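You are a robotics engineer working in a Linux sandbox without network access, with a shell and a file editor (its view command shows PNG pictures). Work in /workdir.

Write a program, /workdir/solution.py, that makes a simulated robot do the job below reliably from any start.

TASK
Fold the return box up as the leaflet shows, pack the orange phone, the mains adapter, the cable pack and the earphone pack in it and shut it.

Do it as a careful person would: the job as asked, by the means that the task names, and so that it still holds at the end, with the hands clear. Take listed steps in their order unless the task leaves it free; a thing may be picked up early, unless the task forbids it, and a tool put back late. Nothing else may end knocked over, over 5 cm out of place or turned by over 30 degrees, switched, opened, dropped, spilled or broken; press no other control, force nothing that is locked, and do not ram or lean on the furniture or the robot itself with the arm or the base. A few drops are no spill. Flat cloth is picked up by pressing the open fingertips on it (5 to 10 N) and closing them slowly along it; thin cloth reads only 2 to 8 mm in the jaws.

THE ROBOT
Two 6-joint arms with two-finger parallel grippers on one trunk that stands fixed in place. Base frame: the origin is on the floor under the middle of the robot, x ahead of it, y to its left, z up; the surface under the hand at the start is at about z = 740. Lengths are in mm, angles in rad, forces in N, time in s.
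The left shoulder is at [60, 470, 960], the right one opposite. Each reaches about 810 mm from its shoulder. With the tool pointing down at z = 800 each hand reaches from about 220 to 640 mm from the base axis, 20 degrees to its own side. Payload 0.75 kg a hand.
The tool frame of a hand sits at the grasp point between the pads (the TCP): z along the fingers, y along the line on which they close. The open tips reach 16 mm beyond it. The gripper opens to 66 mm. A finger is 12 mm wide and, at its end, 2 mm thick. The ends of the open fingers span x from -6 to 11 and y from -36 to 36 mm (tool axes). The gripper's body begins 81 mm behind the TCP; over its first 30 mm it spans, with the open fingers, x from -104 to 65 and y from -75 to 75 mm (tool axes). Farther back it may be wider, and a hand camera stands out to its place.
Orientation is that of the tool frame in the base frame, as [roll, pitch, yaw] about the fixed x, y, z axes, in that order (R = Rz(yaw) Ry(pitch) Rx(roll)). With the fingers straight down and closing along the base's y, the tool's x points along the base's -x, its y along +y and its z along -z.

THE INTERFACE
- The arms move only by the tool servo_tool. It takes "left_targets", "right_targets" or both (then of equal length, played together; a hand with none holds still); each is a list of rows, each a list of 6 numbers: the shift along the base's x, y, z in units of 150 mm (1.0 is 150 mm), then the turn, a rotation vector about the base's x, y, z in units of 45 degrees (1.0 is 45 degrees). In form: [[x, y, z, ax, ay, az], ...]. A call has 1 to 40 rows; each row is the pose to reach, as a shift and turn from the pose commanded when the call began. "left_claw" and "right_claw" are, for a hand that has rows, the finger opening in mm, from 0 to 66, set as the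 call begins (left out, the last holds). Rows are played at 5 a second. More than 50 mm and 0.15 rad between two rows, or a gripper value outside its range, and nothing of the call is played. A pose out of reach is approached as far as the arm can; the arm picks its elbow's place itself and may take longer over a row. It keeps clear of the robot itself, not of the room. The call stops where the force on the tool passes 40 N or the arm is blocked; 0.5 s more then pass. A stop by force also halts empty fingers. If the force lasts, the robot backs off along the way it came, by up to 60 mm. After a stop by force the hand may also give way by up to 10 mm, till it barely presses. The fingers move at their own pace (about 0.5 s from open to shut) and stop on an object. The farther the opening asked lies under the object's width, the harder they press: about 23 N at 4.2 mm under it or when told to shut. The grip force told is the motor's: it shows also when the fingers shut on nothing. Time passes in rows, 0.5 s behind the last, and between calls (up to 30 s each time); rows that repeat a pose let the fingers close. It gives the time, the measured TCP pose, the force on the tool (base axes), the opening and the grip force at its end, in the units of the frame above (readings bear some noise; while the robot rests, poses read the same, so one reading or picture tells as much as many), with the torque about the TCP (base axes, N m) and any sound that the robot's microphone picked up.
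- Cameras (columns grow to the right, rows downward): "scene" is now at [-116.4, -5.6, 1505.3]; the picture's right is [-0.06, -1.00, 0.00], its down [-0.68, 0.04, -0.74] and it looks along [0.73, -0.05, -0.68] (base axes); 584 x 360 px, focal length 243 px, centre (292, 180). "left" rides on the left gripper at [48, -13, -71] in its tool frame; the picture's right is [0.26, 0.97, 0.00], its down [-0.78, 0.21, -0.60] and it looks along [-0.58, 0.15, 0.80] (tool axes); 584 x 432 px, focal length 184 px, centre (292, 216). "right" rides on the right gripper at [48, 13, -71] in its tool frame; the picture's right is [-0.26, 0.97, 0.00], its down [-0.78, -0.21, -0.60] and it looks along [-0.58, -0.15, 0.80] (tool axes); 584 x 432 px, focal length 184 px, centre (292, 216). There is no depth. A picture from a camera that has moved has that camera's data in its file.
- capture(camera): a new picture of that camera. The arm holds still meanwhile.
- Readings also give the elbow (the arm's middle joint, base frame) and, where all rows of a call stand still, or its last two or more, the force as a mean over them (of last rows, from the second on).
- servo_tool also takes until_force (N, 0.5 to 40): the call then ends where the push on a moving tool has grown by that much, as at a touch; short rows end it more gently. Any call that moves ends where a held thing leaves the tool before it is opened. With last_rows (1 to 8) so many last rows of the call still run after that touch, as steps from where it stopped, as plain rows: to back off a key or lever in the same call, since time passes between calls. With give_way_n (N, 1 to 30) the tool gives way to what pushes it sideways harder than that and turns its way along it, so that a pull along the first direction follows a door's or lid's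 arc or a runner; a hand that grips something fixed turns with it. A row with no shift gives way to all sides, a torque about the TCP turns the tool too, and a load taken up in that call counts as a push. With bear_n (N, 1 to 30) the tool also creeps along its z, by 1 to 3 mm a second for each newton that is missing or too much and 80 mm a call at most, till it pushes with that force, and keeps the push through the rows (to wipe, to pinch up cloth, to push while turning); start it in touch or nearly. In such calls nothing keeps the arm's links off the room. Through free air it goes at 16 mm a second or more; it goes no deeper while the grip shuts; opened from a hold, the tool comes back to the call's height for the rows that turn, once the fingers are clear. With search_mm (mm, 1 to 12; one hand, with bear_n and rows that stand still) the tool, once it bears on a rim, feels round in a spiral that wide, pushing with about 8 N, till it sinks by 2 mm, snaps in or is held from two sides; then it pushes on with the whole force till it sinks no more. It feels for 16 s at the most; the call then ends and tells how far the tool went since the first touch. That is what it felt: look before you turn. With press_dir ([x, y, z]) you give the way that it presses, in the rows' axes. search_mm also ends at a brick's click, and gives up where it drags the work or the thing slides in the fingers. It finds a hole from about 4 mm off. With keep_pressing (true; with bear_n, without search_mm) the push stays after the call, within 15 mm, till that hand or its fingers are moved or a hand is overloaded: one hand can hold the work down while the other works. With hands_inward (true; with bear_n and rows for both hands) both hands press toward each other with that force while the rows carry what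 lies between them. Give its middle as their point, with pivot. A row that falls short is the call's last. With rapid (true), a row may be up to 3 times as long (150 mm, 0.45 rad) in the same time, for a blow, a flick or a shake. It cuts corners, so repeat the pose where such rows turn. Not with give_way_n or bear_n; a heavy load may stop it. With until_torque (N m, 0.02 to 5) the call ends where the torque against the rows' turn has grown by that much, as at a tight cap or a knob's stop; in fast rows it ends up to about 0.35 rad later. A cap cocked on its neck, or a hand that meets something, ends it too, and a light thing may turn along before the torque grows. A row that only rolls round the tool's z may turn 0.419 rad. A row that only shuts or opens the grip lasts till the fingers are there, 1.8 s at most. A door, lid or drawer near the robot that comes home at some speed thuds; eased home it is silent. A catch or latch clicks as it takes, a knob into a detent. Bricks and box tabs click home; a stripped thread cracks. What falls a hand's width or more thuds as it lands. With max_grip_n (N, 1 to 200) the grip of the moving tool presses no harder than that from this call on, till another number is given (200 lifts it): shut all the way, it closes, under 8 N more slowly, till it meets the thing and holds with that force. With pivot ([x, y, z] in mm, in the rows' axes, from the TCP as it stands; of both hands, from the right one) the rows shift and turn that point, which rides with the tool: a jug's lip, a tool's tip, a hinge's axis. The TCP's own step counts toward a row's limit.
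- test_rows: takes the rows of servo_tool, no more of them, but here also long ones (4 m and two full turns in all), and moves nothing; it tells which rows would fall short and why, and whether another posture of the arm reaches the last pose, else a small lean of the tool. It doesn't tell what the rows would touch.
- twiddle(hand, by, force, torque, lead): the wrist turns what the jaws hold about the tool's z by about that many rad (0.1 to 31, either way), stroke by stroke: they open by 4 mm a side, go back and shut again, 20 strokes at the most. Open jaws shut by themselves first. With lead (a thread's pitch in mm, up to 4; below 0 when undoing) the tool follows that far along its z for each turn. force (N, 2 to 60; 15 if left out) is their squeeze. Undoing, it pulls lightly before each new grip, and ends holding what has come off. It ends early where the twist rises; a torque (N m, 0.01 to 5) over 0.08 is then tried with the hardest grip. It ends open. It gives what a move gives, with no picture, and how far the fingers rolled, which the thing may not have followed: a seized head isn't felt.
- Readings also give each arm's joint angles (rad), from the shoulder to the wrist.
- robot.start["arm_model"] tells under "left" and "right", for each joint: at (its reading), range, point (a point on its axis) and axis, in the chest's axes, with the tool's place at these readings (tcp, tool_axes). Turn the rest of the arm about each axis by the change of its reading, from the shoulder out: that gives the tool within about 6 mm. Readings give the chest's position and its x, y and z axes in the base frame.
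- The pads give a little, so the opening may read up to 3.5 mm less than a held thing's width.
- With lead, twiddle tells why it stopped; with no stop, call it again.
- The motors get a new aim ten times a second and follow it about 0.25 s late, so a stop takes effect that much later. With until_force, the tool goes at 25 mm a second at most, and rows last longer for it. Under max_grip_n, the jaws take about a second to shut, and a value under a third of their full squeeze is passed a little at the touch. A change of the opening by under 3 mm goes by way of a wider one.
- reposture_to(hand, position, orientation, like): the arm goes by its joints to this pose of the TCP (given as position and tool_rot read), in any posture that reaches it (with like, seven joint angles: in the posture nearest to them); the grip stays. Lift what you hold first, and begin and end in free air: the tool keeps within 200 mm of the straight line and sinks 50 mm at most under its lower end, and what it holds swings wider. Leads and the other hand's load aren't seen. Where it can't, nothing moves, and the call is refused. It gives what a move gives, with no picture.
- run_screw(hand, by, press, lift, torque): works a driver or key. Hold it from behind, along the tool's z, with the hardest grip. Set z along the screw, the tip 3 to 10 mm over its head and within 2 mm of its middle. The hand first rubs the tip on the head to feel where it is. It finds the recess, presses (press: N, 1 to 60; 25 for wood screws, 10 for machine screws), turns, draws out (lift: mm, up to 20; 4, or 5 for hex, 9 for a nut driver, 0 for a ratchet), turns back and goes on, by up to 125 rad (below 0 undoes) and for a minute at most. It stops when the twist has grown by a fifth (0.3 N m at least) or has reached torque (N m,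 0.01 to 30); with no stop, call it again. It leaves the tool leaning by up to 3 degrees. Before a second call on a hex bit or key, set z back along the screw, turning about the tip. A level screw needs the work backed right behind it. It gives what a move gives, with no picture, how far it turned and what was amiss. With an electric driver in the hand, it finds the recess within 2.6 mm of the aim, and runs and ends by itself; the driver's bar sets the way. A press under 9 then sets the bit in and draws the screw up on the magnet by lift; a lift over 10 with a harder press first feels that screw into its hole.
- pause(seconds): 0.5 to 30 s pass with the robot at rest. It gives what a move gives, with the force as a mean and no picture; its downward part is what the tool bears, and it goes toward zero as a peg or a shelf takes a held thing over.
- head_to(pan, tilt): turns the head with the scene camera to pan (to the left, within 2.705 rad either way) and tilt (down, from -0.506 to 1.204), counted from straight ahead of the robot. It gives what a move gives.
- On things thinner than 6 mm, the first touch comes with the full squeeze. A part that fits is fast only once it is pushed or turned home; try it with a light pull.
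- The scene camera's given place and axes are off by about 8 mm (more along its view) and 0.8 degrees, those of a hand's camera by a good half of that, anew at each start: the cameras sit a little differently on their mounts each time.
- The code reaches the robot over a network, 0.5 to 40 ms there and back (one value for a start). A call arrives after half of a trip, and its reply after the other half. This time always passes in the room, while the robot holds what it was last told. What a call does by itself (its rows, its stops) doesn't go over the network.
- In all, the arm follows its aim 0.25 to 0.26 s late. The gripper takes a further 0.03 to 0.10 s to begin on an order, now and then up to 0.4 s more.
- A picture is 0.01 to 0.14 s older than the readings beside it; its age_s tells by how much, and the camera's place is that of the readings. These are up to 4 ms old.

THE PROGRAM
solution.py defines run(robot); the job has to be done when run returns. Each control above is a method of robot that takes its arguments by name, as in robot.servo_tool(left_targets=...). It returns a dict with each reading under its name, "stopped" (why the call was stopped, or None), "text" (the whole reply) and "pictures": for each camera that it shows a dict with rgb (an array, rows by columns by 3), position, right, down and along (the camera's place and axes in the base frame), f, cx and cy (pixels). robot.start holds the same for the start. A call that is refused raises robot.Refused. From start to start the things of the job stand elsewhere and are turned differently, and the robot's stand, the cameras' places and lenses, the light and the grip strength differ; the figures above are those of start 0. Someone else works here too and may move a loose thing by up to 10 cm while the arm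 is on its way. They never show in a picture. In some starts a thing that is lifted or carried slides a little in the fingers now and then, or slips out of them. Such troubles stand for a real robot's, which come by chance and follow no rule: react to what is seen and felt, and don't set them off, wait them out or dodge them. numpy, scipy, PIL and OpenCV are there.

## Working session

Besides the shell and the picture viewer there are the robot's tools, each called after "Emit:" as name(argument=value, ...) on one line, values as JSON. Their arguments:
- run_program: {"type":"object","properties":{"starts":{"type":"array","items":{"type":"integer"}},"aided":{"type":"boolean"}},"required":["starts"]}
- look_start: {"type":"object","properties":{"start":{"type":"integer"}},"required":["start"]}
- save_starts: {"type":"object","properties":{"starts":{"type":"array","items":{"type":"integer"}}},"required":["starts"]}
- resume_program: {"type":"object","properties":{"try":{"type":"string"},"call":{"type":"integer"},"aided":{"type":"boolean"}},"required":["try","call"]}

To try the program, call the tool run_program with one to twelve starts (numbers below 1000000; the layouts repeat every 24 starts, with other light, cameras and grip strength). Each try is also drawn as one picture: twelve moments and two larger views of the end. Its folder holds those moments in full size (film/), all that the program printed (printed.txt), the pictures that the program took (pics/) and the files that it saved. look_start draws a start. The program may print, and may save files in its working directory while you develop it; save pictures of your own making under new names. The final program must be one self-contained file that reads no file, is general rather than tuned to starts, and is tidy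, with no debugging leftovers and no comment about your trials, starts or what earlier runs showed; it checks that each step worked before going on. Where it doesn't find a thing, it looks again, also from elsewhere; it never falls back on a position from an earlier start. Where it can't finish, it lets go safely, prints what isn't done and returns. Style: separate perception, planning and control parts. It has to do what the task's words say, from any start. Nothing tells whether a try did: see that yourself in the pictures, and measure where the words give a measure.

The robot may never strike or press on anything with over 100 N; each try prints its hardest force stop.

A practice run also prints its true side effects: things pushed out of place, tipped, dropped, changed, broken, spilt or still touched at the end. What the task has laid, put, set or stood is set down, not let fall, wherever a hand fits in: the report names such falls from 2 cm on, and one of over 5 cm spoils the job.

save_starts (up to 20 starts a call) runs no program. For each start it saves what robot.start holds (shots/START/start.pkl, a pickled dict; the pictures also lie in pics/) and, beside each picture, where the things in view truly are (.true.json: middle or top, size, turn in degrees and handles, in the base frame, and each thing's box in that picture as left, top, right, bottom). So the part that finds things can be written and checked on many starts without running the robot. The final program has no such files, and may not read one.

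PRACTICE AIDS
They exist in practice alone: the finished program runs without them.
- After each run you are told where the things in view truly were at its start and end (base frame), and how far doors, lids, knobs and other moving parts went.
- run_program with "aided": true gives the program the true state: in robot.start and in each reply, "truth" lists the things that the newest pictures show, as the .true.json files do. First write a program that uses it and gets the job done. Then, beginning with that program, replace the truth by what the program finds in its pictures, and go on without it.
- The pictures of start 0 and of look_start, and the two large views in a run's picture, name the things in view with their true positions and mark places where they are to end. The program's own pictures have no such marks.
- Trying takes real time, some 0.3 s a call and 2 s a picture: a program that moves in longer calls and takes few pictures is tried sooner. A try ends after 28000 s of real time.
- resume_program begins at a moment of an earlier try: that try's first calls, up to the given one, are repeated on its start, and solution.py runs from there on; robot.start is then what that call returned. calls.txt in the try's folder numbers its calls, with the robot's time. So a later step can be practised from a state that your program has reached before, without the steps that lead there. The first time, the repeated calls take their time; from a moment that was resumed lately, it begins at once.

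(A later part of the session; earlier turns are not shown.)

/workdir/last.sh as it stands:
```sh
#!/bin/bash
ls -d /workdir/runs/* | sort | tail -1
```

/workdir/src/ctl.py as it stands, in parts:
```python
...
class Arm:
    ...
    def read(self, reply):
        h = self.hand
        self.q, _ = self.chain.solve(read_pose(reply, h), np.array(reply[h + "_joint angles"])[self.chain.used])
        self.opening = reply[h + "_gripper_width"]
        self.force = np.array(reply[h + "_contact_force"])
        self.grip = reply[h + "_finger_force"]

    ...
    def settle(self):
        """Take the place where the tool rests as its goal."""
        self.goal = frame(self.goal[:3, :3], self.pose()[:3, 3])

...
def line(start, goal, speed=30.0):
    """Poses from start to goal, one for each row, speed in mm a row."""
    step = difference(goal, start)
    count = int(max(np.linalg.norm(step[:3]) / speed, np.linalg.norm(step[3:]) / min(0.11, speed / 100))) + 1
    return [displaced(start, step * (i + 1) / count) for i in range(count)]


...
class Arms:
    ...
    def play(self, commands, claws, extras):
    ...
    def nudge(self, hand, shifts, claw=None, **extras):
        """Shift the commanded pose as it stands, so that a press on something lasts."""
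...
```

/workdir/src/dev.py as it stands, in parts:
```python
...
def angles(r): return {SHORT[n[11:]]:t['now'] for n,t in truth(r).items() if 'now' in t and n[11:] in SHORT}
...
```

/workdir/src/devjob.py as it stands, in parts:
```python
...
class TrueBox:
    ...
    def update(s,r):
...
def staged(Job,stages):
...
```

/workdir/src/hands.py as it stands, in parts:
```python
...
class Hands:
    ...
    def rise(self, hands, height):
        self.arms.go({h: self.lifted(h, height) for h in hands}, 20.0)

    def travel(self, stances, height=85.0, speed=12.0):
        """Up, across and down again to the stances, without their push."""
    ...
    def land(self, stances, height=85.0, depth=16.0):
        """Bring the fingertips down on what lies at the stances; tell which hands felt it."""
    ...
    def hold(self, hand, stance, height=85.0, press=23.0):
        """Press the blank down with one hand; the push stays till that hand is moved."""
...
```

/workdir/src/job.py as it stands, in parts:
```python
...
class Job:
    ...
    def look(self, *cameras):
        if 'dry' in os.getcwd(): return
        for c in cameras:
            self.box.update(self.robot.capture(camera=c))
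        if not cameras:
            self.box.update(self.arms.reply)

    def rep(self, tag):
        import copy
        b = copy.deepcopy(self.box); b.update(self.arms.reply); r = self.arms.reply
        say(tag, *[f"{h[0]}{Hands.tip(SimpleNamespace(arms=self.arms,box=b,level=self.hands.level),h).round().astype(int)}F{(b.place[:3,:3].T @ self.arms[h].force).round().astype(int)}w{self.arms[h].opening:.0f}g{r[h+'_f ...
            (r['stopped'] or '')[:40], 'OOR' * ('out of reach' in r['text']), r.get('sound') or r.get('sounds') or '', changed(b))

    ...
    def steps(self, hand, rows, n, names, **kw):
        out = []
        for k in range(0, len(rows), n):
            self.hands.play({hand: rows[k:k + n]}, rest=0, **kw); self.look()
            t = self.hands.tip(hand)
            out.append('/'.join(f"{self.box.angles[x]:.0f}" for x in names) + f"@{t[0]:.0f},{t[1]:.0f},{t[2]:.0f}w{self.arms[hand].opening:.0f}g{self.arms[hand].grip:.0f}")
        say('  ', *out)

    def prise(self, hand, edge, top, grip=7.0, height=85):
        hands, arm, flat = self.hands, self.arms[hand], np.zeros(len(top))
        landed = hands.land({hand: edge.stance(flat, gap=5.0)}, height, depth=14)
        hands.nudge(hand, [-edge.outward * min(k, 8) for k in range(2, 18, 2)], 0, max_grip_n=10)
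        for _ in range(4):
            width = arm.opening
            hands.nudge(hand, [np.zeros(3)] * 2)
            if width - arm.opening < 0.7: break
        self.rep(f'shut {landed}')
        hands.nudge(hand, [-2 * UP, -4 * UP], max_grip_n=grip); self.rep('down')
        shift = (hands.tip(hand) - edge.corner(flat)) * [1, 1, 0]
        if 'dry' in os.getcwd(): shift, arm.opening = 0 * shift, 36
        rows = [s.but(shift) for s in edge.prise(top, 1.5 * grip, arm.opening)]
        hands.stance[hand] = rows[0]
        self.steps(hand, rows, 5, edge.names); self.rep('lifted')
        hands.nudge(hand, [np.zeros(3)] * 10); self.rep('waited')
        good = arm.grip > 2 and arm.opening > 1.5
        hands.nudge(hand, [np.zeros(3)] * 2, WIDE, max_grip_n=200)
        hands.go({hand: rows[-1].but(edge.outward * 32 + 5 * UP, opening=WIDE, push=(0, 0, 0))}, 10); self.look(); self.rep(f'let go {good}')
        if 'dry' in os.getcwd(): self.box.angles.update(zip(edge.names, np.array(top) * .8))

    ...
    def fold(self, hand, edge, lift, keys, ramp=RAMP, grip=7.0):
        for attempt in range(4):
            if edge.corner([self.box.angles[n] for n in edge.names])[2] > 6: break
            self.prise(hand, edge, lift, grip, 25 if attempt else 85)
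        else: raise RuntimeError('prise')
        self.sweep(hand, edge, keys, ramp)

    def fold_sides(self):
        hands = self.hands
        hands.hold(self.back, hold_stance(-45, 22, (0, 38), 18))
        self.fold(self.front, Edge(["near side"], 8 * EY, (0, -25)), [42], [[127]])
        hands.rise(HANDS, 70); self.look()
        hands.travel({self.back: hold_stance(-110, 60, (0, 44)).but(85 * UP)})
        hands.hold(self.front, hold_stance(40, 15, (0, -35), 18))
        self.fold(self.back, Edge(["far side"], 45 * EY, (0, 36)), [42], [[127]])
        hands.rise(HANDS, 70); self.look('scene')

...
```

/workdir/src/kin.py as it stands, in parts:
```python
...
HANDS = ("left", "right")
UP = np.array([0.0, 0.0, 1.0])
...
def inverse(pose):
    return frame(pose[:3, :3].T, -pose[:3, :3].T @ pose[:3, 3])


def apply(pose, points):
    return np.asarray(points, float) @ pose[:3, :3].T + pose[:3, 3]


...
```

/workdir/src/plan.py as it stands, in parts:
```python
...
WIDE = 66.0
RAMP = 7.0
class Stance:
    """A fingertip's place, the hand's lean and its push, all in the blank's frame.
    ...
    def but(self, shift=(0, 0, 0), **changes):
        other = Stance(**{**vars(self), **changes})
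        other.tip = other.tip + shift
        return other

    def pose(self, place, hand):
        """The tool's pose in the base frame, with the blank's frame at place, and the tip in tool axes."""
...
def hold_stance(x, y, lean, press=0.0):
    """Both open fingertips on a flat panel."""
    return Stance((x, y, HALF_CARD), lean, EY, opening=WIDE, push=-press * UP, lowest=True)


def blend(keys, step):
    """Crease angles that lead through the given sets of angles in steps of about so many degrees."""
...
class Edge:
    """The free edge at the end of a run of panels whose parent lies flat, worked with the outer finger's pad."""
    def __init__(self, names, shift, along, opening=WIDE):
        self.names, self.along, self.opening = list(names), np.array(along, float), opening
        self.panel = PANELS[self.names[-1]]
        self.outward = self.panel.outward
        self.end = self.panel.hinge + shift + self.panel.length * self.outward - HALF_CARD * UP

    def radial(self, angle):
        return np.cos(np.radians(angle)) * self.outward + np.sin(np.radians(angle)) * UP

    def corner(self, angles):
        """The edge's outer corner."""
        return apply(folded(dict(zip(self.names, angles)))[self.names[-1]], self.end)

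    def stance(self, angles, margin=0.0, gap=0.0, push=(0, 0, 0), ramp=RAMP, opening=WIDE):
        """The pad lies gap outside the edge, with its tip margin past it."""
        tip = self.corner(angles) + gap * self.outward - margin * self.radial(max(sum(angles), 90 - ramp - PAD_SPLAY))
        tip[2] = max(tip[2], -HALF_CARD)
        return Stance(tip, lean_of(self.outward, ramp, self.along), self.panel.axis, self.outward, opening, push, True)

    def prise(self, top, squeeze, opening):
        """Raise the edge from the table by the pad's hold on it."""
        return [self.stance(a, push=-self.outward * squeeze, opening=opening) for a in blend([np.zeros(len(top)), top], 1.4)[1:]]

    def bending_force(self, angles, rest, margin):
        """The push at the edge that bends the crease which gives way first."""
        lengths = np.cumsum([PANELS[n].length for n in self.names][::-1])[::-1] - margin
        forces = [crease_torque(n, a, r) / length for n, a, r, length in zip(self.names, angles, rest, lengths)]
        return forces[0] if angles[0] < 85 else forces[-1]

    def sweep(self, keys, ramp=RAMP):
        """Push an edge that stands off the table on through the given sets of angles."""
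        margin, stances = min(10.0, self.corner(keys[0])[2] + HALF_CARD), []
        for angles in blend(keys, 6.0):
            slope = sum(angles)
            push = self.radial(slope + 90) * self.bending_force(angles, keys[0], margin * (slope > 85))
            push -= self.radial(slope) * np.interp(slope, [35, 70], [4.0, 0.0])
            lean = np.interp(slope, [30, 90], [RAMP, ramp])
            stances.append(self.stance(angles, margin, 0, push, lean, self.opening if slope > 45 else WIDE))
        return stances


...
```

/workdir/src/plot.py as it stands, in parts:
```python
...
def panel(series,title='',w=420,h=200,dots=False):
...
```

Emit:
resume_program(try="037_start0", call=187, aided=true)

```text
start 0: the program crashed; ended at 446 s after 128 calls; force stops 0; side effects: rb box is still touched; picture: runs/038_start0/film.png
truly, at the start (base frame, mm): return box middle [408.0, 26.0, 741.0], turned 165.0 degrees; orange phone middle [404.0, 377.0, 748.0], turned 114.0 degrees; return box inside top [408.0, 24.0, 743.0], turned 165.0 degrees; mains adapter middle [635.0, 276.0, 751.0], turned 11.0 degrees; cable pack middle [383.0, -351.0, 750.0], turned -24.0 degrees; earphone pack middle [629.0, -350.0, 749.0], turned 174.0 degrees; return box right front ear middle [314.0, 154.0, 741.0], turned to -0.0 degrees (shut 90.0, open 0.0); return box right side middle [288.0, 57.0, 741.0], turned to 0.0 degrees (shut 90.0, open 0.0); return box front wall middle [433.0, 122.0, 741.0], turned to -0.0 degrees (shut 90.0, open 0.0); return box wall top middle [440.0, 149.0, 741.0], turned to -0.0 degrees (shut 90.0, open 0.0); return box inner wall middle [447.0, 175.0, 741.0], turned to -0.0 degrees (shut 90.0, open 0.0); return box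 lid middle [359.0, -160.0, 741.0], turned to -0.0 degrees (shut 90.0, open 0.0); return box right lid wing middle [249.0, -134.0, 741.0], turned to 0.0 degrees (shut 90.0, open 0.0); return box lid flap middle [337.0, -246.0, 741.0], turned to 0.0 degrees (shut 90.0, open 0.0); return box right back ear middle [264.0, -38.0, 741.0], turned to 0.0 degrees (shut 90.0, open 0.0); return box back wall middle [383.0, -70.0, 741.0], turned to -0.0 degrees (shut 90.0, open 0.0)
truly, at the end (base frame, mm): return box middle [387.0, -2.0, 741.0], turned 177.0 degrees; orange phone middle [404.0, 377.0, 748.0], turned 114.0 degrees; return box inside top [387.0, -4.0, 743.0], turned 177.0 degrees; cable pack middle [383.0, -351.0, 750.0], turned -24.0 degrees; earphone pack middle [629.0, -350.0, 749.0], turned 174.0 degrees; return box inner wall middle [394.0, 135.0, 788.0], turned to 4.4 degrees (shut 90.0, open 0.0); return box back wall middle [382.0, -101.0, 741.0], turned to 0.2 degrees (shut 90.0, open 0.0); return box wall top middle [393.0, 117.0, 767.0], turned to 18.3 degrees (shut 90.0, open 0.0); return box left back ear middle [464.0, -81.0, 773.0], turned to 81.4 degrees (shut 90.0, open 0.0); return box front wall middle [391.0, 94.0, 753.0], turned to 28.1 degrees (shut 90.0, open 0.0); return box right back ear middle [302.0, -74.0, 773.0], turned to 78.7 degrees (shut 90.0, open 0.0); return box left side middle [494.0, -8.0, 765.0], turned to 70.8 degrees (shut 90.0, open 0.0); return box left front ear middle [471.0, 72.0, 774.0], turned to 74.9 degrees (shut 90.0, open 0.0); return box right side middle [280.0, 3.0, 765.0], turned to 71.2 degrees (shut 90.0, open 0.0); return box right front ear middle [310.0, 82.0, 774.0], turned to 71.6 degrees (shut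 90.0, open 0.0); return box lid middle [377.0, -194.0, 742.0], turned to -0.2 degrees (shut 90.0, open 0.0)
truly, parts that move: return box right front ear turns from 90 (shut) to 0 (open) degrees: -0 at the start, -2.2 to 128.4 on the way, 71.6 at the end; return box right side turns from 90 (shut) to 0 (open) degrees: 0 at the start, 0 to 135.5 on the way, 71.2 at the end; return box front wall turns from 90 (shut) to 0 (open) degrees: -0 at the start, -0 to 57.6 on the way, 28.1 at the end; return box wall top turns from 90 (shut) to 0 (open) degrees: -0 at the start, -0 to 40.1 on the way, 18.3 at the end; return box inner wall turns from 90 (shut) to 0 (open) degrees: -0 at the start, -0.6 to 15.7 on the way, 4.4 at the end; return box lid turns from 90 (shut) to 0 (open) degrees: -0 at the start, -0.2 to -0 on the way, -0.2 at the end; return box right lid wing turns from 90 (shut) to 0 (open) degrees: 0 at the start, 0 to 0.2 on the way, 0.2 at the end; return box lid flap turns from 90 (shut) to 0 (open) degrees: 0 at the start, 0 to 0.3 on the way, 0.3 at the end
Traceback (most recent call last):
  File "/workdir/src/devjob.py", line 37, in run
    getattr(job,name)(); say('==',name,'call',base+rec.n,'clock',job.arms.reply['clock'],'out',job.box)
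    ~~~~~~~~~~~~~~~~~^^
  File "/workdir/src/job.py", line 137, in lift_front
    self.fold(self.front, Edge(FRONT, 0 * EY, (8, 0)), [25, 20, 20], [[88, 25, 25], [92, 52, 52]], 25, 7)
    ~~~~~~~~~^^^^^^^^^^^^^^^^^^^^^^^^^^^^^^^^^^^^^^^^^^^^^^^^^^^^^^^^^^^^^^^^^^^^^^^^^^^^^^^^^^^^^^^^^^^^
  File "/workdir/src/job.py", line 107, in fold
    else: raise RuntimeError('prise')
          ^^^^^^^^^^^^^^^^^^^^^^^^^^^
RuntimeError: prise
```

```bash
cd /workdir && cat $(./last.sh)/out.txt
```

```text
shut ['left'] l[ -1 -176 -2]F[ 5 -16 20]w39g8 r[-2 29 1]F[ 3 0 27]w30g2    [385 -1 179] NS75 NFE71 NBE79 FS71 FFE75 FBE82
down l[ 0 -175 -2]F[ 12 -22 27]w40g7 r[-2 30 1]F[ 3 1 27]w30g1    [386 -1 179]
   2/-0/-0@0,-175,2w40g8 3/3/3@-0,-175,10w42g9 1/12/12@0,-171,21w42g8 0/0/-1@4,-137,38w24g0 0/0/-1@4,-124,46w0g0 0/0/-1@5,-120,54w0g0 0/0/-1@6,-114,60w0g0 0/0/-1@6,-108,68w0g0 0/0/-1@6,-103,73w0g0 0/0/-1@5,-100,76w0g0
lifted l[ 5 -100 76]F[ 5 -6 -3]w0g0 r[-1 29 1]F[-1 6 25]w30g0    [386 -2 178]
waited l[ 5 -99 77]F[ 4 -4 -2]w0g0 r[-1 29 1]F[ 0 5 26]w30g0    [386 -2 178]
let go False l[ -2 -172 71]F[-9 9 -3]w66g0 r[-1 29 1]F[ 0 6 25]w30g0    [386 -2 178]
shut ['left'] l[ 0 -176 -1]F[ 11 -21 19]w42g8 r[-1 29 1]F[ 0 8 27]w30g0    [386 -2 178]
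down l[ 0 -176 -1]F[ 14 -22 26]w42g8 r[-1 29 1]F[-1 6 25]w30g0    [386 -2 178]
   0/2/0@-0,-175,2w42g8 0/8/6@0,-174,12w42g6 -0/13/12@-0,-171,21w42g8 -0/0/-0@6,-141,38w24g0 -0/0/-0@5,-125,47w1g0 -0/0/-0@6,-121,54w1g0 -0/0/-0@7,-115,61w1g0 -0/0/-0@7,-111,67w1g0 -0/0/-0@7,-104,72w1g0 -0/1/-0@7,-100,77w1g0
lifted l[ 7 -100 77]F[ 4 -6 -3]w1g0 r[-1 29 2]F[ 1 7 25]w30g0    [386 -2 178]
waited l[ 6 -98 78]F[ 3 -5 -2]w1g0 r[-1 29 2]F[ 0 6 25]w30g0    [386 -2 178]
let go False l[ -1 -174 71]F[-8 9 -4]w66g0 r[-1 29 1]F[ 0 7 24]w30g0    [386 -2 178]
shut ['left'] l[ -2 -175 -2]F[ 8 -17 17]w38g8 r[-1 29 1]F[ 1 8 27]w30g0    [387 -2 178]
down l[ -2 -175 -2]F[ 9 -18 23]w38g9 r[-1 29 1]F[-1 8 26]w30g0    [387 -2 177]
   0/2/1@-1,-175,2w38g8 0/8/6@-2,-174,11w38g8 -0/14/12@-2,-171,21w38g8 -0/1/-0@1,-138,38w20g0 -0/1/-0@2,-126,46w0g5 -0/1/-0@3,-121,53w0g4 -0/1/-0@3,-116,61w0g4 -0/1/-0@4,-110,68w0g3 -0/1/-0@4,-104,74w0g4 -0/1/-0@2,-101,78w0g4
lifted l[ 2 -101 78]F[ 5 -6 -3]w0g4 r[-1 29 1]F[ 0 7 24]w30g0    [387 -3 177]
waited l[ 2 -100 79]F[ 3 -4 -3]w0g4 r[-1 29 1]F[ 0 6 24]w30g0    [387 -3 177]
let go False l[ -7 -171 75]F[-9 8 -4]w66g0 r[-1 29 1]F[ 0 6 24]w30g0    [387 -2 177]
shut ['left'] l[ -1 -175 -2]F[ 6 -16 17]w42g8 r[-1 29 1]F[-2 6 25]w30g0    [387 -3 177]
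down l[ -2 -175 -2]F[ 15 -23 24]w42g8 r[-1 29 1]F[-1 6 24]w29g0    [387 -3 177]
   0/3/2@-1,-175,2w43g8 0/8/6@-1,-174,10w43g8 0/15/14@-1,-169,22w43g6 10/32/16@1,-148,37w32g3 15/38/16@1,-138,44w15g1 25/40/14@2,-126,52w3g7 34/35/11@2,-122,58w3g7 43/30/8@2,-116,65w3g6 52/24/6@2,-109,70w3g7 56/22/5@2,-107,72w3g7
lifted l[ 2 -107 72]F[ 0 -6 -8]w3g7 r[-1 29 1]F[-2 5 24]w30g0    [387 -3 177] FW56 WT22 IW5 NS72 NFE76
waited l[ 2 -105 73]F[ 0 -4 -7]w3g6 r[-1 29 1]F[ 1 7 25]w30g0    [387 -2 177] FW58
let go True l[ -2 -173 70]F[-10 8 -4]w66g0 r[-1 29 1]F[ 1 6 24]w30g0    [387 -2 177] FW28 WT18 NFE72
```

```bash
cd /workdir && cat > src/exp1.py <<'E'
from job import *
class Exp(Job):
    def trial(self, hand, edge, top, grip, ramp=7, down=4, step=1.4, push=1.5):
        hands, arm, flat = self.hands, self.arms[hand], np.zeros(len(top))
        landed = hands.land({hand: edge.stance(flat, gap=5.0, ramp=ramp)}, 25, depth=14)
        hands.nudge(hand, [-edge.outward * min(k, 8) for k in range(2, 18, 2)], 0, max_grip_n=9)
        hands.nudge(hand, [-down / 2 * UP, -down * UP], max_grip_n=grip)
        shift = (hands.tip(hand) - edge.corner(flat)) * [1, 1, 0]; say(f'{edge.names[-1]} grip {grip} ramp {ramp} down {down} shift {shift @ edge.outward:.1f} w{arm.opening:.0f} g{arm.grip}')
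        if 'dry' in os.getcwd(): shift, arm.opening = 0 * shift, 36
        w = arm.opening
        rows = [edge.stance(a, push=-edge.outward * push * grip, opening=w, ramp=ramp).but(shift) for a in blend([flat, top], step)[1:]]
        hands.stance[hand] = rows[0]; out = []
        for k in range(0, len(rows), 3):
            hands.play({hand: rows[k:k + 3]}, rest=0); self.look()
            a = [self.box.angles[n] for n in edge.names]; d = hands.tip(hand) - edge.corner(a)
            out.append(f"{sum(a):.0f}({d @ edge.radial(sum(a)):.1f},{d @ edge.radial(sum(a) + 90):.1f})g{arm.grip:.0f}")
            if arm.opening < w - 14 and 'dry' not in os.getcwd(): break
        say('    ', *out)
        hands.nudge(hand, [np.zeros(3)] * 2, WIDE, max_grip_n=200); hands.stance[hand] = rows[0].but(opening=WIDE); arm.settle()
        hands.go({hand: edge.stance(flat, gap=15).but(30 * UP)}, 10); self.look()
    def test(self):
        hands = self.hands
        hands.travel({self.front: Stance((0, -190, 90), (0, 0), EX)})
        hands.hold(self.back, hold_stance(0, 30, (0, 40)).but(opening=30)); self.look()
        for grip, ramp in ((2, 7), (3.5, 7), (5, 7), (2, 20), (3.5, 20), (3.5, 4), (3.5, 7), (2, 7)):
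            self.trial(self.front, Edge(FRONT, 0 * EY, (8, 0)), [13, 10, 10], grip, ramp)
        self.rep('end'); hands.rise(HANDS, 70)
E
cat > solution.py <<'E'
import sys; sys.path.insert(0,'/workdir/src')
from exp1 import *
run=staged(Exp,['fold_ears','test'])
E
python3 dry.py 0
```

```text
resume at call 187
left min [ 0.7  0.4  1.4 -0.1  0.3 -1. ] max [0.9 0.6 2.  0.5 1.  0.9] last [ 0.8  0.4  1.8 -0.   0.7  0.8] minabs q4 0.35
right min [ 0.7  0.4  1.4  0.4  0.4 -2.2] max [ 0.8  0.8  1.9  1.5  0.9 -1. ] last [ 0.7  0.4  1.9  1.2  0.5 -1.7] minabs q4 0.43
224 calls
```

Emit:
resume_program(try="037_start0", call=187, aided=true)

```text
start 0: the program ran to its end; ended at 490 s after 184 calls; force stops 0; side effects: none; picture: runs/039_start0/film.png
truly, at the start (base frame, mm): return box middle [408.0, 26.0, 741.0], turned 165.0 degrees; orange phone middle [404.0, 377.0, 748.0], turned 114.0 degrees; return box inside top [408.0, 24.0, 743.0], turned 165.0 degrees; mains adapter middle [635.0, 276.0, 751.0], turned 11.0 degrees; cable pack middle [383.0, -351.0, 750.0], turned -24.0 degrees; earphone pack middle [629.0, -350.0, 749.0], turned 174.0 degrees; return box right front ear middle [314.0, 154.0, 741.0], turned to -0.0 degrees (shut 90.0, open 0.0); return box right side middle [288.0, 57.0, 741.0], turned to 0.0 degrees (shut 90.0, open 0.0); return box front wall middle [433.0, 122.0, 741.0], turned to -0.0 degrees (shut 90.0, open 0.0); return box wall top middle [440.0, 149.0, 741.0], turned to -0.0 degrees (shut 90.0, open 0.0); return box inner wall middle [447.0, 175.0, 741.0], turned to -0.0 degrees (shut 90.0, open 0.0); return box lid middle [359.0, -160.0, 741.0], turned to -0.0 degrees (shut 90.0, open 0.0);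 return box right lid wing middle [249.0, -134.0, 741.0], turned to 0.0 degrees (shut 90.0, open 0.0); return box lid flap middle [337.0, -246.0, 741.0], turned to 0.0 degrees (shut 90.0, open 0.0); return box right back ear middle [264.0, -38.0, 741.0], turned to 0.0 degrees (shut 90.0, open 0.0); return box back wall middle [383.0, -70.0, 741.0], turned to -0.0 degrees (shut 90.0, open 0.0)
truly, at the end (base frame, mm): return box middle [383.0, -10.0, 741.0], turned 175.0 degrees; orange phone middle [404.0, 377.0, 748.0], turned 114.0 degrees; return box inside top [382.0, -12.0, 743.0], turned 175.0 degrees; cable pack middle [383.0, -351.0, 750.0], turned -24.0 degrees; earphone pack middle [629.0, -350.0, 749.0], turned 174.0 degrees; return box inner wall middle [395.0, 143.0, 742.0], turned to -0.2 degrees (shut 90.0, open 0.0); return box wall top middle [393.0, 116.0, 742.0], turned to -0.3 degrees (shut 90.0, open 0.0); return box left back ear middle [458.0, -91.0, 774.0], turned to 81.3 degrees (shut 90.0, open 0.0); return box back wall middle [375.0, -109.0, 742.0], turned to 0.0 degrees (shut 90.0, open 0.0); return box right back ear middle [297.0, -80.0, 772.0], turned to 78.7 degrees (shut 90.0, open 0.0); return box front wall middle [391.0, 88.0, 742.0], turned to 0.4 degrees (shut 90.0, open 0.0); return box left side middle [489.0, -19.0, 765.0], turned to 70.8 degrees (shut 90.0, open 0.0); return box left front ear middle [469.0, 62.0, 774.0], turned to 74.4 degrees (shut 90.0, open 0.0); return box right side middle [277.0, -2.0, 765.0], turned to 74.6 degrees (shut 90.0, open 0.0); return box right front ear middle [310.0, 76.0, 773.0], turned to 71.2 degrees (shut 90.0, open 0.0); return box lid middle [367.0, -202.0, 742.0], turned to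 -0.0 degrees (shut 90.0, open 0.0)
truly, parts that move: return box right front ear turns from 90 (shut) to 0 (open) degrees: -0 at the start, -0 to 71.4 on the way, 71.2 at the end; return box right side turns from 90 (shut) to 0 (open) degrees: 0 at the start, 0 to 74.7 on the way, 74.6 at the end; return box front wall turns from 90 (shut) to 0 (open) degrees: -0 at the start, -0 to 15 on the way, 0.4 at the end; return box wall top turns from 90 (shut) to 0 (open) degrees: -0 at the start, -0.6 to 12.4 on the way, -0.3 at the end; return box inner wall turns from 90 (shut) to 0 (open) degrees: -0 at the start, -0.5 to 11.2 on the way, -0.2 at the end; return box lid turns from 90 (shut) to 0 (open) degrees: -0 at the start, -0 to -0 on the way, -0 at the end; return box right lid wing turns from 90 (shut) to 0 (open) degrees: 0 at the start, 0 to 0 on the way, 0 at the end; return box lid flap turns from 90 (shut) to 0 (open) degrees: 0 at the start, 0 to 0 on the way, 0 at the end
```

```bash
cd /workdir && cat $(./last.sh)/out.txt
```

```text
inner wall grip 2 ramp 7 down 4 shift -1.9 w50 g3.8
     2(-0.5,-0.3)g4 6(-0.7,-0.1)g2 10(-0.8,-0.0)g4 14(-0.9,0.2)g3 19(-0.7,0.5)g2 23(-0.7,0.3)g2 26(-0.6,0.7)g3 5(-6.9,33.0)g0
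inner wall grip 3.5 ramp 7 down 4 shift -1.6 w52 g5.3
     -0(-0.6,0.1)g5 4(-0.7,0.2)g6 8(-0.7,0.5)g5 12(-0.8,0.7)g4 17(-0.9,0.7)g5 22(-0.8,0.9)g5 29(-0.6,0.7)g5 -0(-31.1,43.5)g0
inner wall grip 5 ramp 7 down 4 shift -0.7 w45 g5.8
     0(-1.0,0.4)g5 3(-0.8,0.4)g5 10(-1.1,0.4)g6 13(-0.9,0.4)g5 20(-1.0,0.6)g6 26(-1.0,1.0)g6 -0(-28.6,37.8)g0 -0(-40.2,43.3)g0
inner wall grip 2 ramp 20 down 4 shift -1.5 w42 g4.9
     3(-0.4,-0.0)g2 2(-19.9,16.6)g0
inner wall grip 3.5 ramp 20 down 4 shift -2.0 w44 g5.6
     4(-1.5,-2.6)g3 8(-1.8,-2.5)g4 12(-1.7,-2.1)g4 16(-2.1,-1.9)g4 24(-2.9,-1.9)g3 28(-4.5,-3.3)g4 33(-4.9,-2.7)g3 39(-5.2,-2.3)g3
inner wall grip 3.5 ramp 4 down 4 shift -0.6 w56 g5.4
     2(-1.0,-1.4)g5 6(-1.1,-1.3)g5 11(-1.0,-1.2)g4 14(-1.1,-0.9)g4 19(-1.4,-0.7)g4 24(-1.5,-0.7)g4 30(-1.5,-0.4)g4 35(-1.3,-0.3)g5
inner wall grip 3.5 ramp 7 down 4 shift -0.8 w47 g5.8
     2(-0.8,-1.3)g5 6(-0.8,-1.4)g4 9(-1.0,-1.2)g4 15(-1.3,-1.1)g5 20(-1.4,-1.2)g4 25(-1.4,-1.0)g4 29(-1.7,-0.8)g4 35(-1.7,-0.7)g4
inner wall grip 2 ramp 7 down 4 shift -1.3 w51 g4.3
     2(-0.5,-0.9)g3 5(-0.7,-0.6)g2 8(-0.7,-0.6)g3 13(-0.9,-0.6)g3 19(-0.8,-0.4)g3 23(-1.1,-0.2)g2 26(-0.7,-0.3)g3 31(-1.0,-0.1)g3
end l[ -3 -192 30]F[-12 8 -5]w66g0 r[-2 27 1]F[ 2 8 26]w30g0    [387 -6 175] NS75 NFE71 NBE79 FS71 FFE74 FBE81
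== test call 371 clock 490.1 out [387 -6 175.2] NS75 NFE71 NBE79 FS71 FFE74 FBE81
```

```bash
cd /workdir && cat > /tmp/a.py <<'E'
import sys; sys.path.insert(0,'/workdir/src')
from job import *
import pickle
l=pickle.load(open('/workdir/runs/039_start0/log.pkl','rb'))
st=pickle.load(open('/workdir/shots/0/start.pkl','rb')); arm=Arm(st,'left'); arm.offsets=OFF0['left']; b=TrueBox()
e=Edge(FRONT,0*EY,(8,0)); n=0; line=[]
for i,(name,k,r) in enumerate(l[1:]):
    if name!='servo_tool': continue
    b.update(r); arm.read(r)
    if k.get('max_grip_n')==9: print(*line); line=[]; n=11
    if n:
        n-=1
        P=inverse(b.place)@arm.pose(); pts=[apply(P,[x,y*arm.opening/2,16]) for x in(-1,9) for y in(-1,1)]
        t=min(pts,key=lambda p:p[2]); a=[b.angles[x] for x in FRONT]; d=t-e.corner(a)
        line.append(f"{sum(a):.0f}:{d@e.radial(sum(a)+90):.1f}/F{arm.force[2]:.0f}")
print(*line)
E
python3 /tmp/a.py
```

```text
0:-1.2/F16 0:-1.0/F20 2:-0.7/F-7 6:-0.5/F-7 10:-0.5/F-7 14:-0.2/F-7 19:0.1/F-6 23:-0.1/F-6 26:0.3/F-7 5:32.5/F-7 -0:39.5/F-6
-0:-0.7/F18 -0:-0.9/F24 -0:-0.7/F-7 4:-0.5/F-7 8:-0.3/F-7 12:-0.1/F-7 17:-0.0/F-8 22:0.2/F-5 29:0.1/F-5 -0:42.7/F-5 -0:41.2/F-5
-0:-0.8/F17 -0:-0.9/F22 0:-0.4/F-8 3:-0.4/F-8 10:-0.4/F-6 13:-0.4/F-7 20:-0.2/F-6 26:0.2/F-5 -0:37.0/F-7 -0:42.5/F-7 -0:39.8/F-6
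-0:-0.4/F14 -0:-0.7/F20 3:-0.1/F-7 2:16.5/F-5 2:6.3/F-5 2:26.5/F1 2:22.3/F-5 2:17.8/F4 2:1.8/F4 2:2.4/F5 2:1.9/F4
2:-2.5/F14 2:-2.6/F20 4:-2.5/F-7 8:-2.4/F-7 12:-2.0/F-7 16:-1.8/F-7 24:-1.8/F-6 28:-3.2/F-6 33:-2.6/F-6 39:-2.2/F-6 1:36.3/F-5
1:-2.2/F18 2:-2.3/F23 2:-2.2/F-7 6:-2.0/F-8 11:-1.9/F-7 14:-1.6/F-7 19:-1.4/F-6 24:-1.4/F-6 30:-1.1/F-7 35:-0.9/F-4 0:39.7/F-6
1:-2.7/F15 1:-2.9/F24 2:-2.1/F-7 6:-2.2/F-7 9:-2.0/F-7 15:-1.9/F-5 20:-1.9/F-6 25:-1.8/F-6 29:-1.5/F-5 35:-1.4/F-6 0:38.1/F-5
0:-1.3/F14 0:-1.8/F22 2:-1.5/F-7 5:-1.2/F-7 8:-1.2/F-7 13:-1.2/F-7 19:-1.0/F-7 23:-0.7/F-7 26:-0.8/F-6 31:-0.6/F-6 -0:40.3/F-6
```

```bash
cd /workdir && python3 - <<'E'
s=open('src/plan.py').read()
a=s.index('    def prise(self'); b=s.index('    def bending_force')
s=s[:a]+'''    def prise(self, rest, top, squeeze, opening):
        """Raise the edge by the pad's hold on it; the hand rolls along so that the pad stays square to it."""
        return [self.stance(a, 0, 0, -self.outward * squeeze, RAMP - self.roll * (sum(a) - sum(rest)), opening)
                for a in blend([rest, top], 2.0)[1:]]

'''+s[b:]
s=s.replace("        self.outward = self.panel.outward\n","        self.outward = self.panel.outward\n        self.roll = 0.7 if len(self.names) == 1 else 0.55\n")
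open('src/plan.py','w').write(s)
s=open('src/job.py').read()
a=s.index('    def prise(self'); b=s.index('    def sweep')
s=s[:a]+'''    def prise(self, hand, edge, top, grip, height=85):
        hands, arm, rest = self.hands, self.arms[hand], [self.box.angles[n] for n in edge.names]
        flat = np.zeros(len(top))
        landed = hands.land({hand: edge.stance(flat, gap=5.0)}, height, depth=14)
        hands.nudge(hand, [-edge.outward * min(k, 8) for k in range(2, 18, 2)], 0, max_grip_n=9)
        hands.nudge(hand, [-2 * UP, -4 * UP], max_grip_n=grip); self.rep(f'shut {landed}')
        shift = (hands.tip(hand) - edge.corner(flat)) * [1, 1, 0]
        if 'dry' in os.getcwd(): shift, arm.opening = 0 * shift, 36
        rows = [s.but(shift) for s in edge.prise(flat, top, 1.5 * grip, arm.opening)]
        hands.stance[hand] = rows[0]
        self.steps(hand, rows, 4, edge.names)
        hands.nudge(hand, [np.zeros(3)] * 10); self.rep('waited')
        good = arm.grip > 1.5 and arm.opening > 1.5
        hands.nudge(hand, [np.zeros(3)] * 2, WIDE, max_grip_n=200); hands.stance[hand] = rows[-1].but(opening=WIDE)
        hands.go({hand: edge.stance(np.array(top) * 0.6, gap=14).but(15 * UP)}, 10); self.look(); self.rep(f'let go {good}')
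        if 'dry' in os.getcwd(): self.box.angles.update(zip(edge.names, np.array(top) * .5))

'''+s[b:]
s=s.replace("grip=7.0","grip=4.5").replace("[42], [[127]]","[34], [[127]]").replace("[25, 20, 20], [[88, 25, 25], [92, 52, 52]], 25, 7)","[26, 13, 12], [[88, 25, 25], [92, 52, 52]], 25, 3)")
s=s.replace('''        for attempt in range(4):
            if edge.corner([self.box.angles[n] for n in edge.names])[2] > 6: break
            self.prise(hand, edge, lift, grip, 25 if attempt else 85)
        else: raise RuntimeError('prise')''','''        for attempt in range(5):
            if edge.corner([self.box.angles[n] for n in edge.names])[2] > 6: break
            if attempt == 4: raise RuntimeError('prise')
            self.prise(hand, edge, lift, grip, 25 if attempt else 85)''')
open('src/job.py','w').write(s)
E
cat > solution.py <<'E'
import sys; sys.path.insert(0,'/workdir/src')
from job import *
run=staged(Job,['centre_blank','fold_sides','fold_ears','lift_front','roll_front'])
E
python3 dry.py 0
```

```text
resume at call 187
left min [ 0.7  0.4  1.2 -0.3  0.5 -1. ] max [1.  0.8 1.8 0.5 1.3 1.1] last [ 0.9  0.6  1.2 -0.   1.2  0.9] minabs q4 0.53
right min [ 0.7  0.4  1.4  0.4  0.4 -2.2] max [ 0.8  0.8  1.9  1.5  0.9 -1. ] last [ 0.7  0.4  1.9  1.1  0.5 -1.6] minabs q4 0.43
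74 calls
```

Emit:
resume_program(try="037_start0", call=187, aided=true)

```text
start 0: the program crashed; ended at 408 s after 101 calls; force stops 0; side effects: rb box is still touched; picture: runs/040_start0/film.png
truly, at the start (base frame, mm): return box middle [408.0, 26.0, 741.0], turned 165.0 degrees; orange phone middle [404.0, 377.0, 748.0], turned 114.0 degrees; return box inside top [408.0, 24.0, 743.0], turned 165.0 degrees; mains adapter middle [635.0, 276.0, 751.0], turned 11.0 degrees; cable pack middle [383.0, -351.0, 750.0], turned -24.0 degrees; earphone pack middle [629.0, -350.0, 749.0], turned 174.0 degrees; return box right front ear middle [314.0, 154.0, 741.0], turned to -0.0 degrees (shut 90.0, open 0.0); return box right side middle [288.0, 57.0, 741.0], turned to 0.0 degrees (shut 90.0, open 0.0); return box front wall middle [433.0, 122.0, 741.0], turned to -0.0 degrees (shut 90.0, open 0.0); return box wall top middle [440.0, 149.0, 741.0], turned to -0.0 degrees (shut 90.0, open 0.0); return box inner wall middle [447.0, 175.0, 741.0], turned to -0.0 degrees (shut 90.0, open 0.0); return box lid middle [359.0, -160.0, 741.0], turned to -0.0 degrees (shut 90.0, open 0.0); return box right lid wing middle [249.0, -134.0, 741.0], turned to 0.0 degrees (shut 90.0, open 0.0); return box lid flap middle [337.0, -246.0, 741.0], turned to 0.0 degrees (shut 90.0, open 0.0); return box right back ear middle [264.0, -38.0, 741.0], turned to 0.0 degrees (shut 90.0, open 0.0); return box back wall middle [383.0, -70.0, 741.0], turned to -0.0 degrees (shut 90.0, open 0.0)
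truly, at the end (base frame, mm): return box middle [385.0, -1.0, 741.0], turned 178.0 degrees; orange phone middle [404.0, 377.0, 748.0], turned 114.0 degrees; return box inside top [385.0, -3.0, 743.0], turned 178.0 degrees; cable pack middle [383.0, -351.0, 750.0], turned -24.0 degrees; earphone pack middle [629.0, -350.0, 749.0], turned 174.0 degrees; return box back wall middle [381.0, -100.0, 742.0], turned to 0.2 degrees (shut 90.0, open 0.0); return box inner wall middle [391.0, 153.0, 743.0], turned to 0.5 degrees (shut 90.0, open 0.0); return box wall top middle [390.0, 125.0, 742.0], turned to 0.3 degrees (shut 90.0, open 0.0); return box left back ear middle [464.0, -79.0, 773.0], turned to 81.4 degrees (shut 90.0, open 0.0); return box front wall middle [389.0, 97.0, 742.0], turned to 0.8 degrees (shut 90.0, open 0.0); return box right back ear middle [303.0, -74.0, 772.0], turned to 78.7 degrees (shut 90.0, open 0.0); return box left side middle [492.0, -5.0, 765.0], turned to 70.8 degrees (shut 90.0, open 0.0); return box left front ear middle [469.0, 74.0, 774.0], turned to 74.5 degrees (shut 90.0, open 0.0); return box right side middle [280.0, 3.0, 765.0], turned to 74.6 degrees (shut 90.0, open 0.0); return box lid middle [378.0, -193.0, 742.0], turned to -0.3 degrees (shut 90.0, open 0.0); return box left lid wing middle [491.0, -201.0, 742.0], turned to 0.3 degrees (shut 90.0, open 0.0)
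truly, parts that move: return box right front ear turns from 90 (shut) to 0 (open) degrees: -0 at the start, -0 to 71.4 on the way, 71.2 at the end; return box right side turns from 90 (shut) to 0 (open) degrees: 0 at the start, 0 to 74.7 on the way, 74.6 at the end; return box front wall turns from 90 (shut) to 0 (open) degrees: -0 at the start, -0 to 12.9 on the way, 0.8 at the end; return box wall top turns from 90 (shut) to 0 (open) degrees: -0 at the start, -0.6 to 12 on the way, 0.3 at the end; return box inner wall turns from 90 (shut) to 0 (open) degrees: -0 at the start, -0.6 to 10.9 on the way, 0.5 at the end; return box lid turns from 90 (shut) to 0 (open) degrees: -0 at the start, -0.3 to -0 on the way, -0.3 at the end; return box right lid wing turns from 90 (shut) to 0 (open) degrees: 0 at the start, 0 to 0 on the way, 0 at the end; return box lid flap turns from 90 (shut) to 0 (open) degrees: 0 at the start, 0 to 0 on the way, 0 at the end
Traceback (most recent call last):
  File "/workdir/src/devjob.py", line 37, in run
    getattr(job,name)(); say('==',name,'call',base+rec.n,'clock',job.arms.reply['clock'],'out',job.box)
    ~~~~~~~~~~~~~~~~~^^
  File "/workdir/src/job.py", line 133, in lift_front
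    self.fold(self.front, Edge(FRONT, 0 * EY, (8, 0)), [26, 13, 12], [[88, 25, 25], [92, 52, 52]], 25, 3)
    ~~~~~~~~~^^^^^^^^^^^^^^^^^^^^^^^^^^^^^^^^^^^^^^^^^^^^^^^^^^^^^^^^^^^^^^^^^^^^^^^^^^^^^^^^^^^^^^^^^^^^
  File "/workdir/src/job.py", line 102, in fold
    if attempt == 4: raise RuntimeError('prise')
                     ^^^^^^^^^^^^^^^^^^^^^^^^^^^
RuntimeError: prise
```

```bash
cd /workdir && cat $(./last.sh)/out.txt
```

```text
shut ['left'] l[ -2 -175 -2]F[ 14 -17 20]w52g5 r[-2 30 1]F[ 1 -1 23]w30g0    [384 1 179] NS75 NFE71 NBE79 FS71 FFE75 FBE82
   3/2/1@-2,-175,7w52g3 6/5/4@-1,-174,18w52g4 9/8/7@-1,-171,28w52g3 12/11/10@-1,-167,38w52g4 1/-0/-0@2,-144,47w36g0 1/-0/-0@3,-128,52w15g0 1/-0/-0@3,-118,51w1g0
waited l[ 3 -118 52]F[ 7 -11 2]w1g0 r[-1 30 1]F[-2 -2 21]w29g0    [384 1 179]
let go False l[ -1 -182 54]F[-9 9 -4]w66g0 r[-1 30 1]F[-1 -2 22]w29g0    [384 1 179]
shut ['left'] l[ -2 -176 -2]F[ 14 -18 21]w54g5 r[-2 29 1]F[-1 2 23]w30g0    [385 -0 178]
   4/2/1@-1,-176,7w54g3 6/5/4@-2,-174,16w55g4 8/9/8@-2,-171,27w55g6 12/12/11@-2,-167,37w55g5 1/-1/-1@-0,-139,45w33g0 1/-1/-1@1,-125,49w12g0 1/-1/-1@1,-118,51w0g0
waited l[ 1 -117 50]F[ 8 -12 1]w0g0 r[-1 29 2]F[ 1 2 23]w30g0    [385 -1 178]
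let go False l[ 0 -184 53]F[-9 9 -4]w66g0 r[-1 29 2]F[ 0 2 23]w30g0    [385 -1 178]
shut ['left'] l[ -1 -176 -2]F[ 15 -19 21]w48g5 r[-2 29 1]F[-1 2 22]w30g0    [385 -1 178]
   3/1/1@1,-175,5w47g3 6/5/4@1,-174,17w48g4 9/8/7@1,-171,27w48g4 12/12/11@1,-166,38w48g4 1/-0/-1@3,-143,46w29g0 1/-0/-1@4,-123,49w0g4 1/-0/-1@4,-121,52w0g4
waited l[ 3 -120 52]F[ 8 -10 2]w0g4 r[-2 29 2]F[ 1 3 22]w30g0    [385 -1 178]
let go False l[ 0 -182 54]F[-8 9 -3]w66g0 r[-2 30 1]F[ 0 4 23]w30g0    [385 -1 178]
shut ['left'] l[ -2 -175 -2]F[ 15 -19 21]w52g5 r[-2 30 1]F[ 1 4 22]w30g0    [385 -1 178]
   4/2/1@-2,-175,7w54g3 6/4/4@-2,-174,16w54g3 10/8/7@-1,-171,28w54g4 13/11/10@-1,-167,37w54g3 1/0/0@3,-146,46w42g0 1/0/0@3,-132,51w24g0 1/0/0@2,-119,51w0g0
waited l[ 2 -118 51]F[ 7 -9 1]w0g0 r[-2 30 2]F[ 1 3 23]w30g0    [385 -1 178]
let go False l[ 0 -181 53]F[-9 9 -5]w66g0 r[-2 30 2]F[ 1 3 24]w30g0    [385 -1 178]
```

```bash
cd /workdir && cat > /tmp/a.py <<'E'
import sys,glob; sys.path.insert(0,'/workdir/src')
from job import *
import pickle
l=pickle.load(open(glob.glob('/workdir/runs/'+sys.argv[1]+'*')[0]+'/log.pkl','rb'))
st=pickle.load(open('/workdir/shots/0/start.pkl','rb')); arm=Arm(st,'left'); arm.offsets=OFF0['left']; b=TrueBox()
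e=Edge(FRONT,0*EY,(8,0)); n=0; line=[]
for i,(name,k,r) in enumerate(l[1:]):
    if name!='servo_tool': continue
    if k.get('max_grip_n')==9: print(*line); line=['pre',[b.angles[x] for x in FRONT]]; n=int(sys.argv[2])
    b.update(r); arm.read(r)
    if n:
        n-=1
        P=inverse(b.place)@arm.pose(); pts=[apply(P,[x,y*arm.opening/2,16]) for x in(-1,9) for y in(-1,1)]
        t=min(pts,key=lambda p:p[1]+p[2]*.2); a=[b.angles[x] for x in FRONT]; d=t-e.corner(a)
        line.append(f"{'/'.join(f'{x:.1f}' for x in a)}:({d@e.radial(sum(a)):.1f},{d@e.radial(sum(a)+90):.1f})")
print(*line)
E
python3 /tmp/a.py 040 7; python3 /tmp/a.py 039 3;  python3 /tmp/a.py 038 6
```

```text
pre [0.1, 0.0, -0.0] 0.1/0.0/-0.0:(-0.3,0.4) -0.0/-0.0/-0.0:(-0.6,0.5) 3.4/1.5/1.1:(-1.0,-0.5) 6.5/5.0/4.4:(-1.0,-0.3) 9.4/7.9/7.0:(-1.2,-0.1) 12.2/11.3/10.2:(-1.2,0.2) 1.0/-0.4/-0.5:(-32.4,47.0)
pre [1.0, -0.4, -0.5] 0.9/-0.4/-0.5:(-0.6,-0.2) 0.9/-0.4/-0.5:(-0.4,-0.4) 3.7/1.7/1.2:(-0.3,-0.1) 6.1/4.7/4.1:(-0.9,-1.1) 8.3/8.9/8.1:(-1.0,-1.2) 11.9/11.9/10.8:(-1.1,-0.8) 0.9/-0.6/-0.6:(-37.2,44.8)
pre [0.9, -0.6, -0.6] 1.1/-0.5/-0.6:(-0.4,-0.5) 1.1/-0.5/-0.6:(-0.4,-0.8) 3.3/1.3/0.9:(-0.8,-1.8) 6.3/4.8/4.2:(-1.3,-1.3) 9.3/8.0/7.2:(-1.6,-1.0) 12.4/12.0/10.9:(-1.4,-0.7) 0.9/-0.5/-0.6:(-33.4,46.1)
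pre [0.9, -0.5, -0.6] 1.1/-0.4/-0.5:(-0.6,-0.8) 1.1/-0.4/-0.5:(-0.8,-0.7) 3.7/1.7/1.3:(-0.8,-1.7) 6.5/4.4/3.8:(-1.3,-1.7) 10.1/7.9/7.0:(-1.4,-1.2) 12.9/10.8/9.7:(-1.6,-1.1) 0.8/0.3/0.5:(-29.0,45.7)

pre [0.1, 0.0, -0.0] 0.1/0.0/-0.0:(-0.6,-1.2) 0.0/0.0/-0.0:(-0.7,0.3) 1.7/0.0/-0.0:(-0.2,0.6)
pre [0.3, -0.2, -0.2] 0.2/-0.2/-0.2:(-0.2,0.7) 0.2/-0.2/-0.2:(-0.1,0.4) 0.3/-0.2/-0.2:(-0.3,0.5)
pre [0.4, -0.5, -0.3] 0.4/-0.5/-0.3:(-0.1,0.5) 0.4/-0.5/-0.3:(-0.3,0.4) 0.8/-0.5/-0.3:(-0.6,0.8)
pre [0.8, -0.6, -0.5] 0.7/-0.6/-0.5:(-0.6,0.8) 0.7/-0.6/-0.5:(-0.2,0.5) 2.1/0.4/0.2:(0.2,1.1)
pre [0.9, 0.8, 0.5] 0.7/0.8/0.5:(-1.0,-1.3) 0.7/0.8/0.5:(-0.4,-1.4) 2.9/0.9/0.5:(-0.7,-1.3)
pre [0.3, 0.4, 0.6] 0.2/0.6/0.6:(-0.8,-2.2) 0.1/0.8/0.6:(-0.3,-1.0) 0.6/0.8/0.6:(-0.7,-0.9)
pre [0.4, -0.2, 0.0] 1.0/-0.0/0.1:(-0.9,-2.7) 1.0/-0.0/0.1:(-0.3,-1.6) 2.1/-0.0/0.1:(-0.3,-0.8)
pre [0.5, -0.1, 0.1] 0.4/-0.1/0.1:(-0.9,-1.3) 0.5/-0.1/0.1:(-0.5,-0.4) 1.5/-0.1/0.1:(-0.2,-0.3)
```

```bash
cd /workdir && cat > /tmp/b.py <<'E'
import sys,glob,pickle,numpy as np
np.set_printoptions(precision=1,suppress=True,linewidth=200)
l=pickle.load(open(glob.glob('/workdir/runs/'+sys.argv[1]+'*')[0]+'/log.pkl','rb'))
n=0; c=0
for i,(name,k,r) in enumerate(l[1:]):
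    if name!='servo_tool': continue
    if k.get('max_grip_n')==9: n=8; c+=1
    if n and c==int(sys.argv[2]):
        n-=1; rows=np.array(k['left_targets'])*np.array([150]*3+[45]*3); d=np.diff(np.r_[np.zeros((1,6)),rows],axis=0)
        print(i,r['clock'],r['left_position'],np.array(r['left_joint angles'])[[0,1,3,4,5,6]].round(3).tolist(),r['left_gripper_width'],r['left_finger_force'],r['stopped'],[x for x in k if 'target' not in x]); print('     ',*d[:5,:4])
E
python3 /tmp/b.py 040 1
```

```text
24 307.0 [395.8, 151.3, 759.5] [0.768, 0.602, 1.78, -0.035, 0.572, 0.808] 49.0 6.6 None ['max_grip_n', 'left_claw']
      [-0. -2.  0. -0.] [-0. -2.  0.  0.] [-0. -2.  0.  0.] [-0. -2.  0.  0.] [0. 0. 0. 0.]
25 308.5 [396.2, 149.9, 759.7] [0.766, 0.606, 1.775, -0.026, 0.574, 0.806] 51.5 5.0 None ['max_grip_n']
      [ 0.  0. -2. -0.] [ 0.  0. -2.  0.]
26 309.9 [395.8, 148.3, 766.8] [0.789, 0.606, 1.737, -0.094, 0.653, 0.864] 51.8 2.6 None []
      [ 0.7  4.1 10.4  0.7] [-2.7 -6.4  3.3  0.3] [-0.1 -0.7  2.1  1. ] [-0.1 -0.7  2.1  1. ]
27 311.3 [395.7, 144.9, 776.1] [0.815, 0.614, 1.672, -0.157, 0.768, 0.925] 52.5 3.7 None []
      [ 0.8 -1.8  2.1  1. ] [-0.2 -0.8  2.1  1. ] [-0.2 -0.9  2.   1. ] [-0.2 -0.9  2.   1. ]
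28 312.6 [395.5, 140.9, 783.4] [0.846, 0.637, 1.6, -0.215, 0.88, 0.974] 52.2 3.0 None []
      [-0.2 -1.   2.   1. ] [-0.1 -1.   2.   1.1] [-0.1 -1.1  1.9  1.1] [-0.1 -1.1  1.9  1.1]
29 314.0 [395.4, 135.3, 791.1] [0.874, 0.665, 1.522, -0.258, 0.997, 1.004] 52.5 3.9 None []
      [-0.1 -1.2  1.9  1.1] [-0.1 -1.2  1.9  1.1] [-0.1 -1.3  1.8  1.1] [-0.1 -1.3  1.8  1.1]
30 315.9 [391.3, 120.0, 800.6] [0.918, 0.7, 1.426, -0.286, 1.108, 1.03] 35.8 0.1 None []
      [ 0.  -1.5  1.8  1.1] [-0.1 -1.4  1.7  1.1] [-0.1 -1.4  1.7  1.1] [-0.1 -1.5  1.6  1.1]
31 317.2 [390.9, 113.8, 806.8] [0.942, 0.742, 1.333, -0.316, 1.22, 1.04] 15.0 0.2 None []
      [-0.1 -1.5  1.6  1.1] [-0.1 -1.6  1.6  1.1] [-0.1 -1.6  1.5  1.1] [-0.1 -1.6  1.5  1.1]
```

```bash
cd /workdir && python3 - <<'E'
s=open('src/plan.py').read()
s=s.replace("        self.roll = 0.7 if len(self.names) == 1 else 0.55\n","").replace("RAMP - self.roll * (sum(a) - sum(rest)), opening)","RAMP, opening)").replace("; the hand rolls along so that the pad stays square to it","")
open('src/plan.py','w').write(s)
s=open('src/job.py').read()
s=s.replace("0, max_grip_n=9)","0, max_grip_n=grip)").replace("[-2 * UP, -4 * UP], max_grip_n=grip)","[-2 * UP, -4 * UP])").replace("1.5 * grip","grip")
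s=s.replace("grip=4.5","grip=10").replace("[26, 13, 12], [[88, 25, 25], [92, 52, 52]], 25, 3)","[0, 25, 22], [[88, 25, 25], [92, 52, 52]], 25, 9)")
open('src/job.py','w').write(s)
E
python3 dry.py 0
```

```text
resume at call 187
left min [ 0.7  0.4  1.2 -0.   0.5 -1. ] max [0.9 0.8 1.8 0.5 1.2 0.9] last [ 0.9  0.6  1.2 -0.   1.2  0.9] minabs q4 0.52
right min [ 0.7  0.4  1.4  0.4  0.4 -2.2] max [ 0.8  0.8  1.9  1.5  0.9 -1. ] last [ 0.7  0.4  1.9  1.1  0.5 -1.6] minabs q4 0.43
73 calls
```

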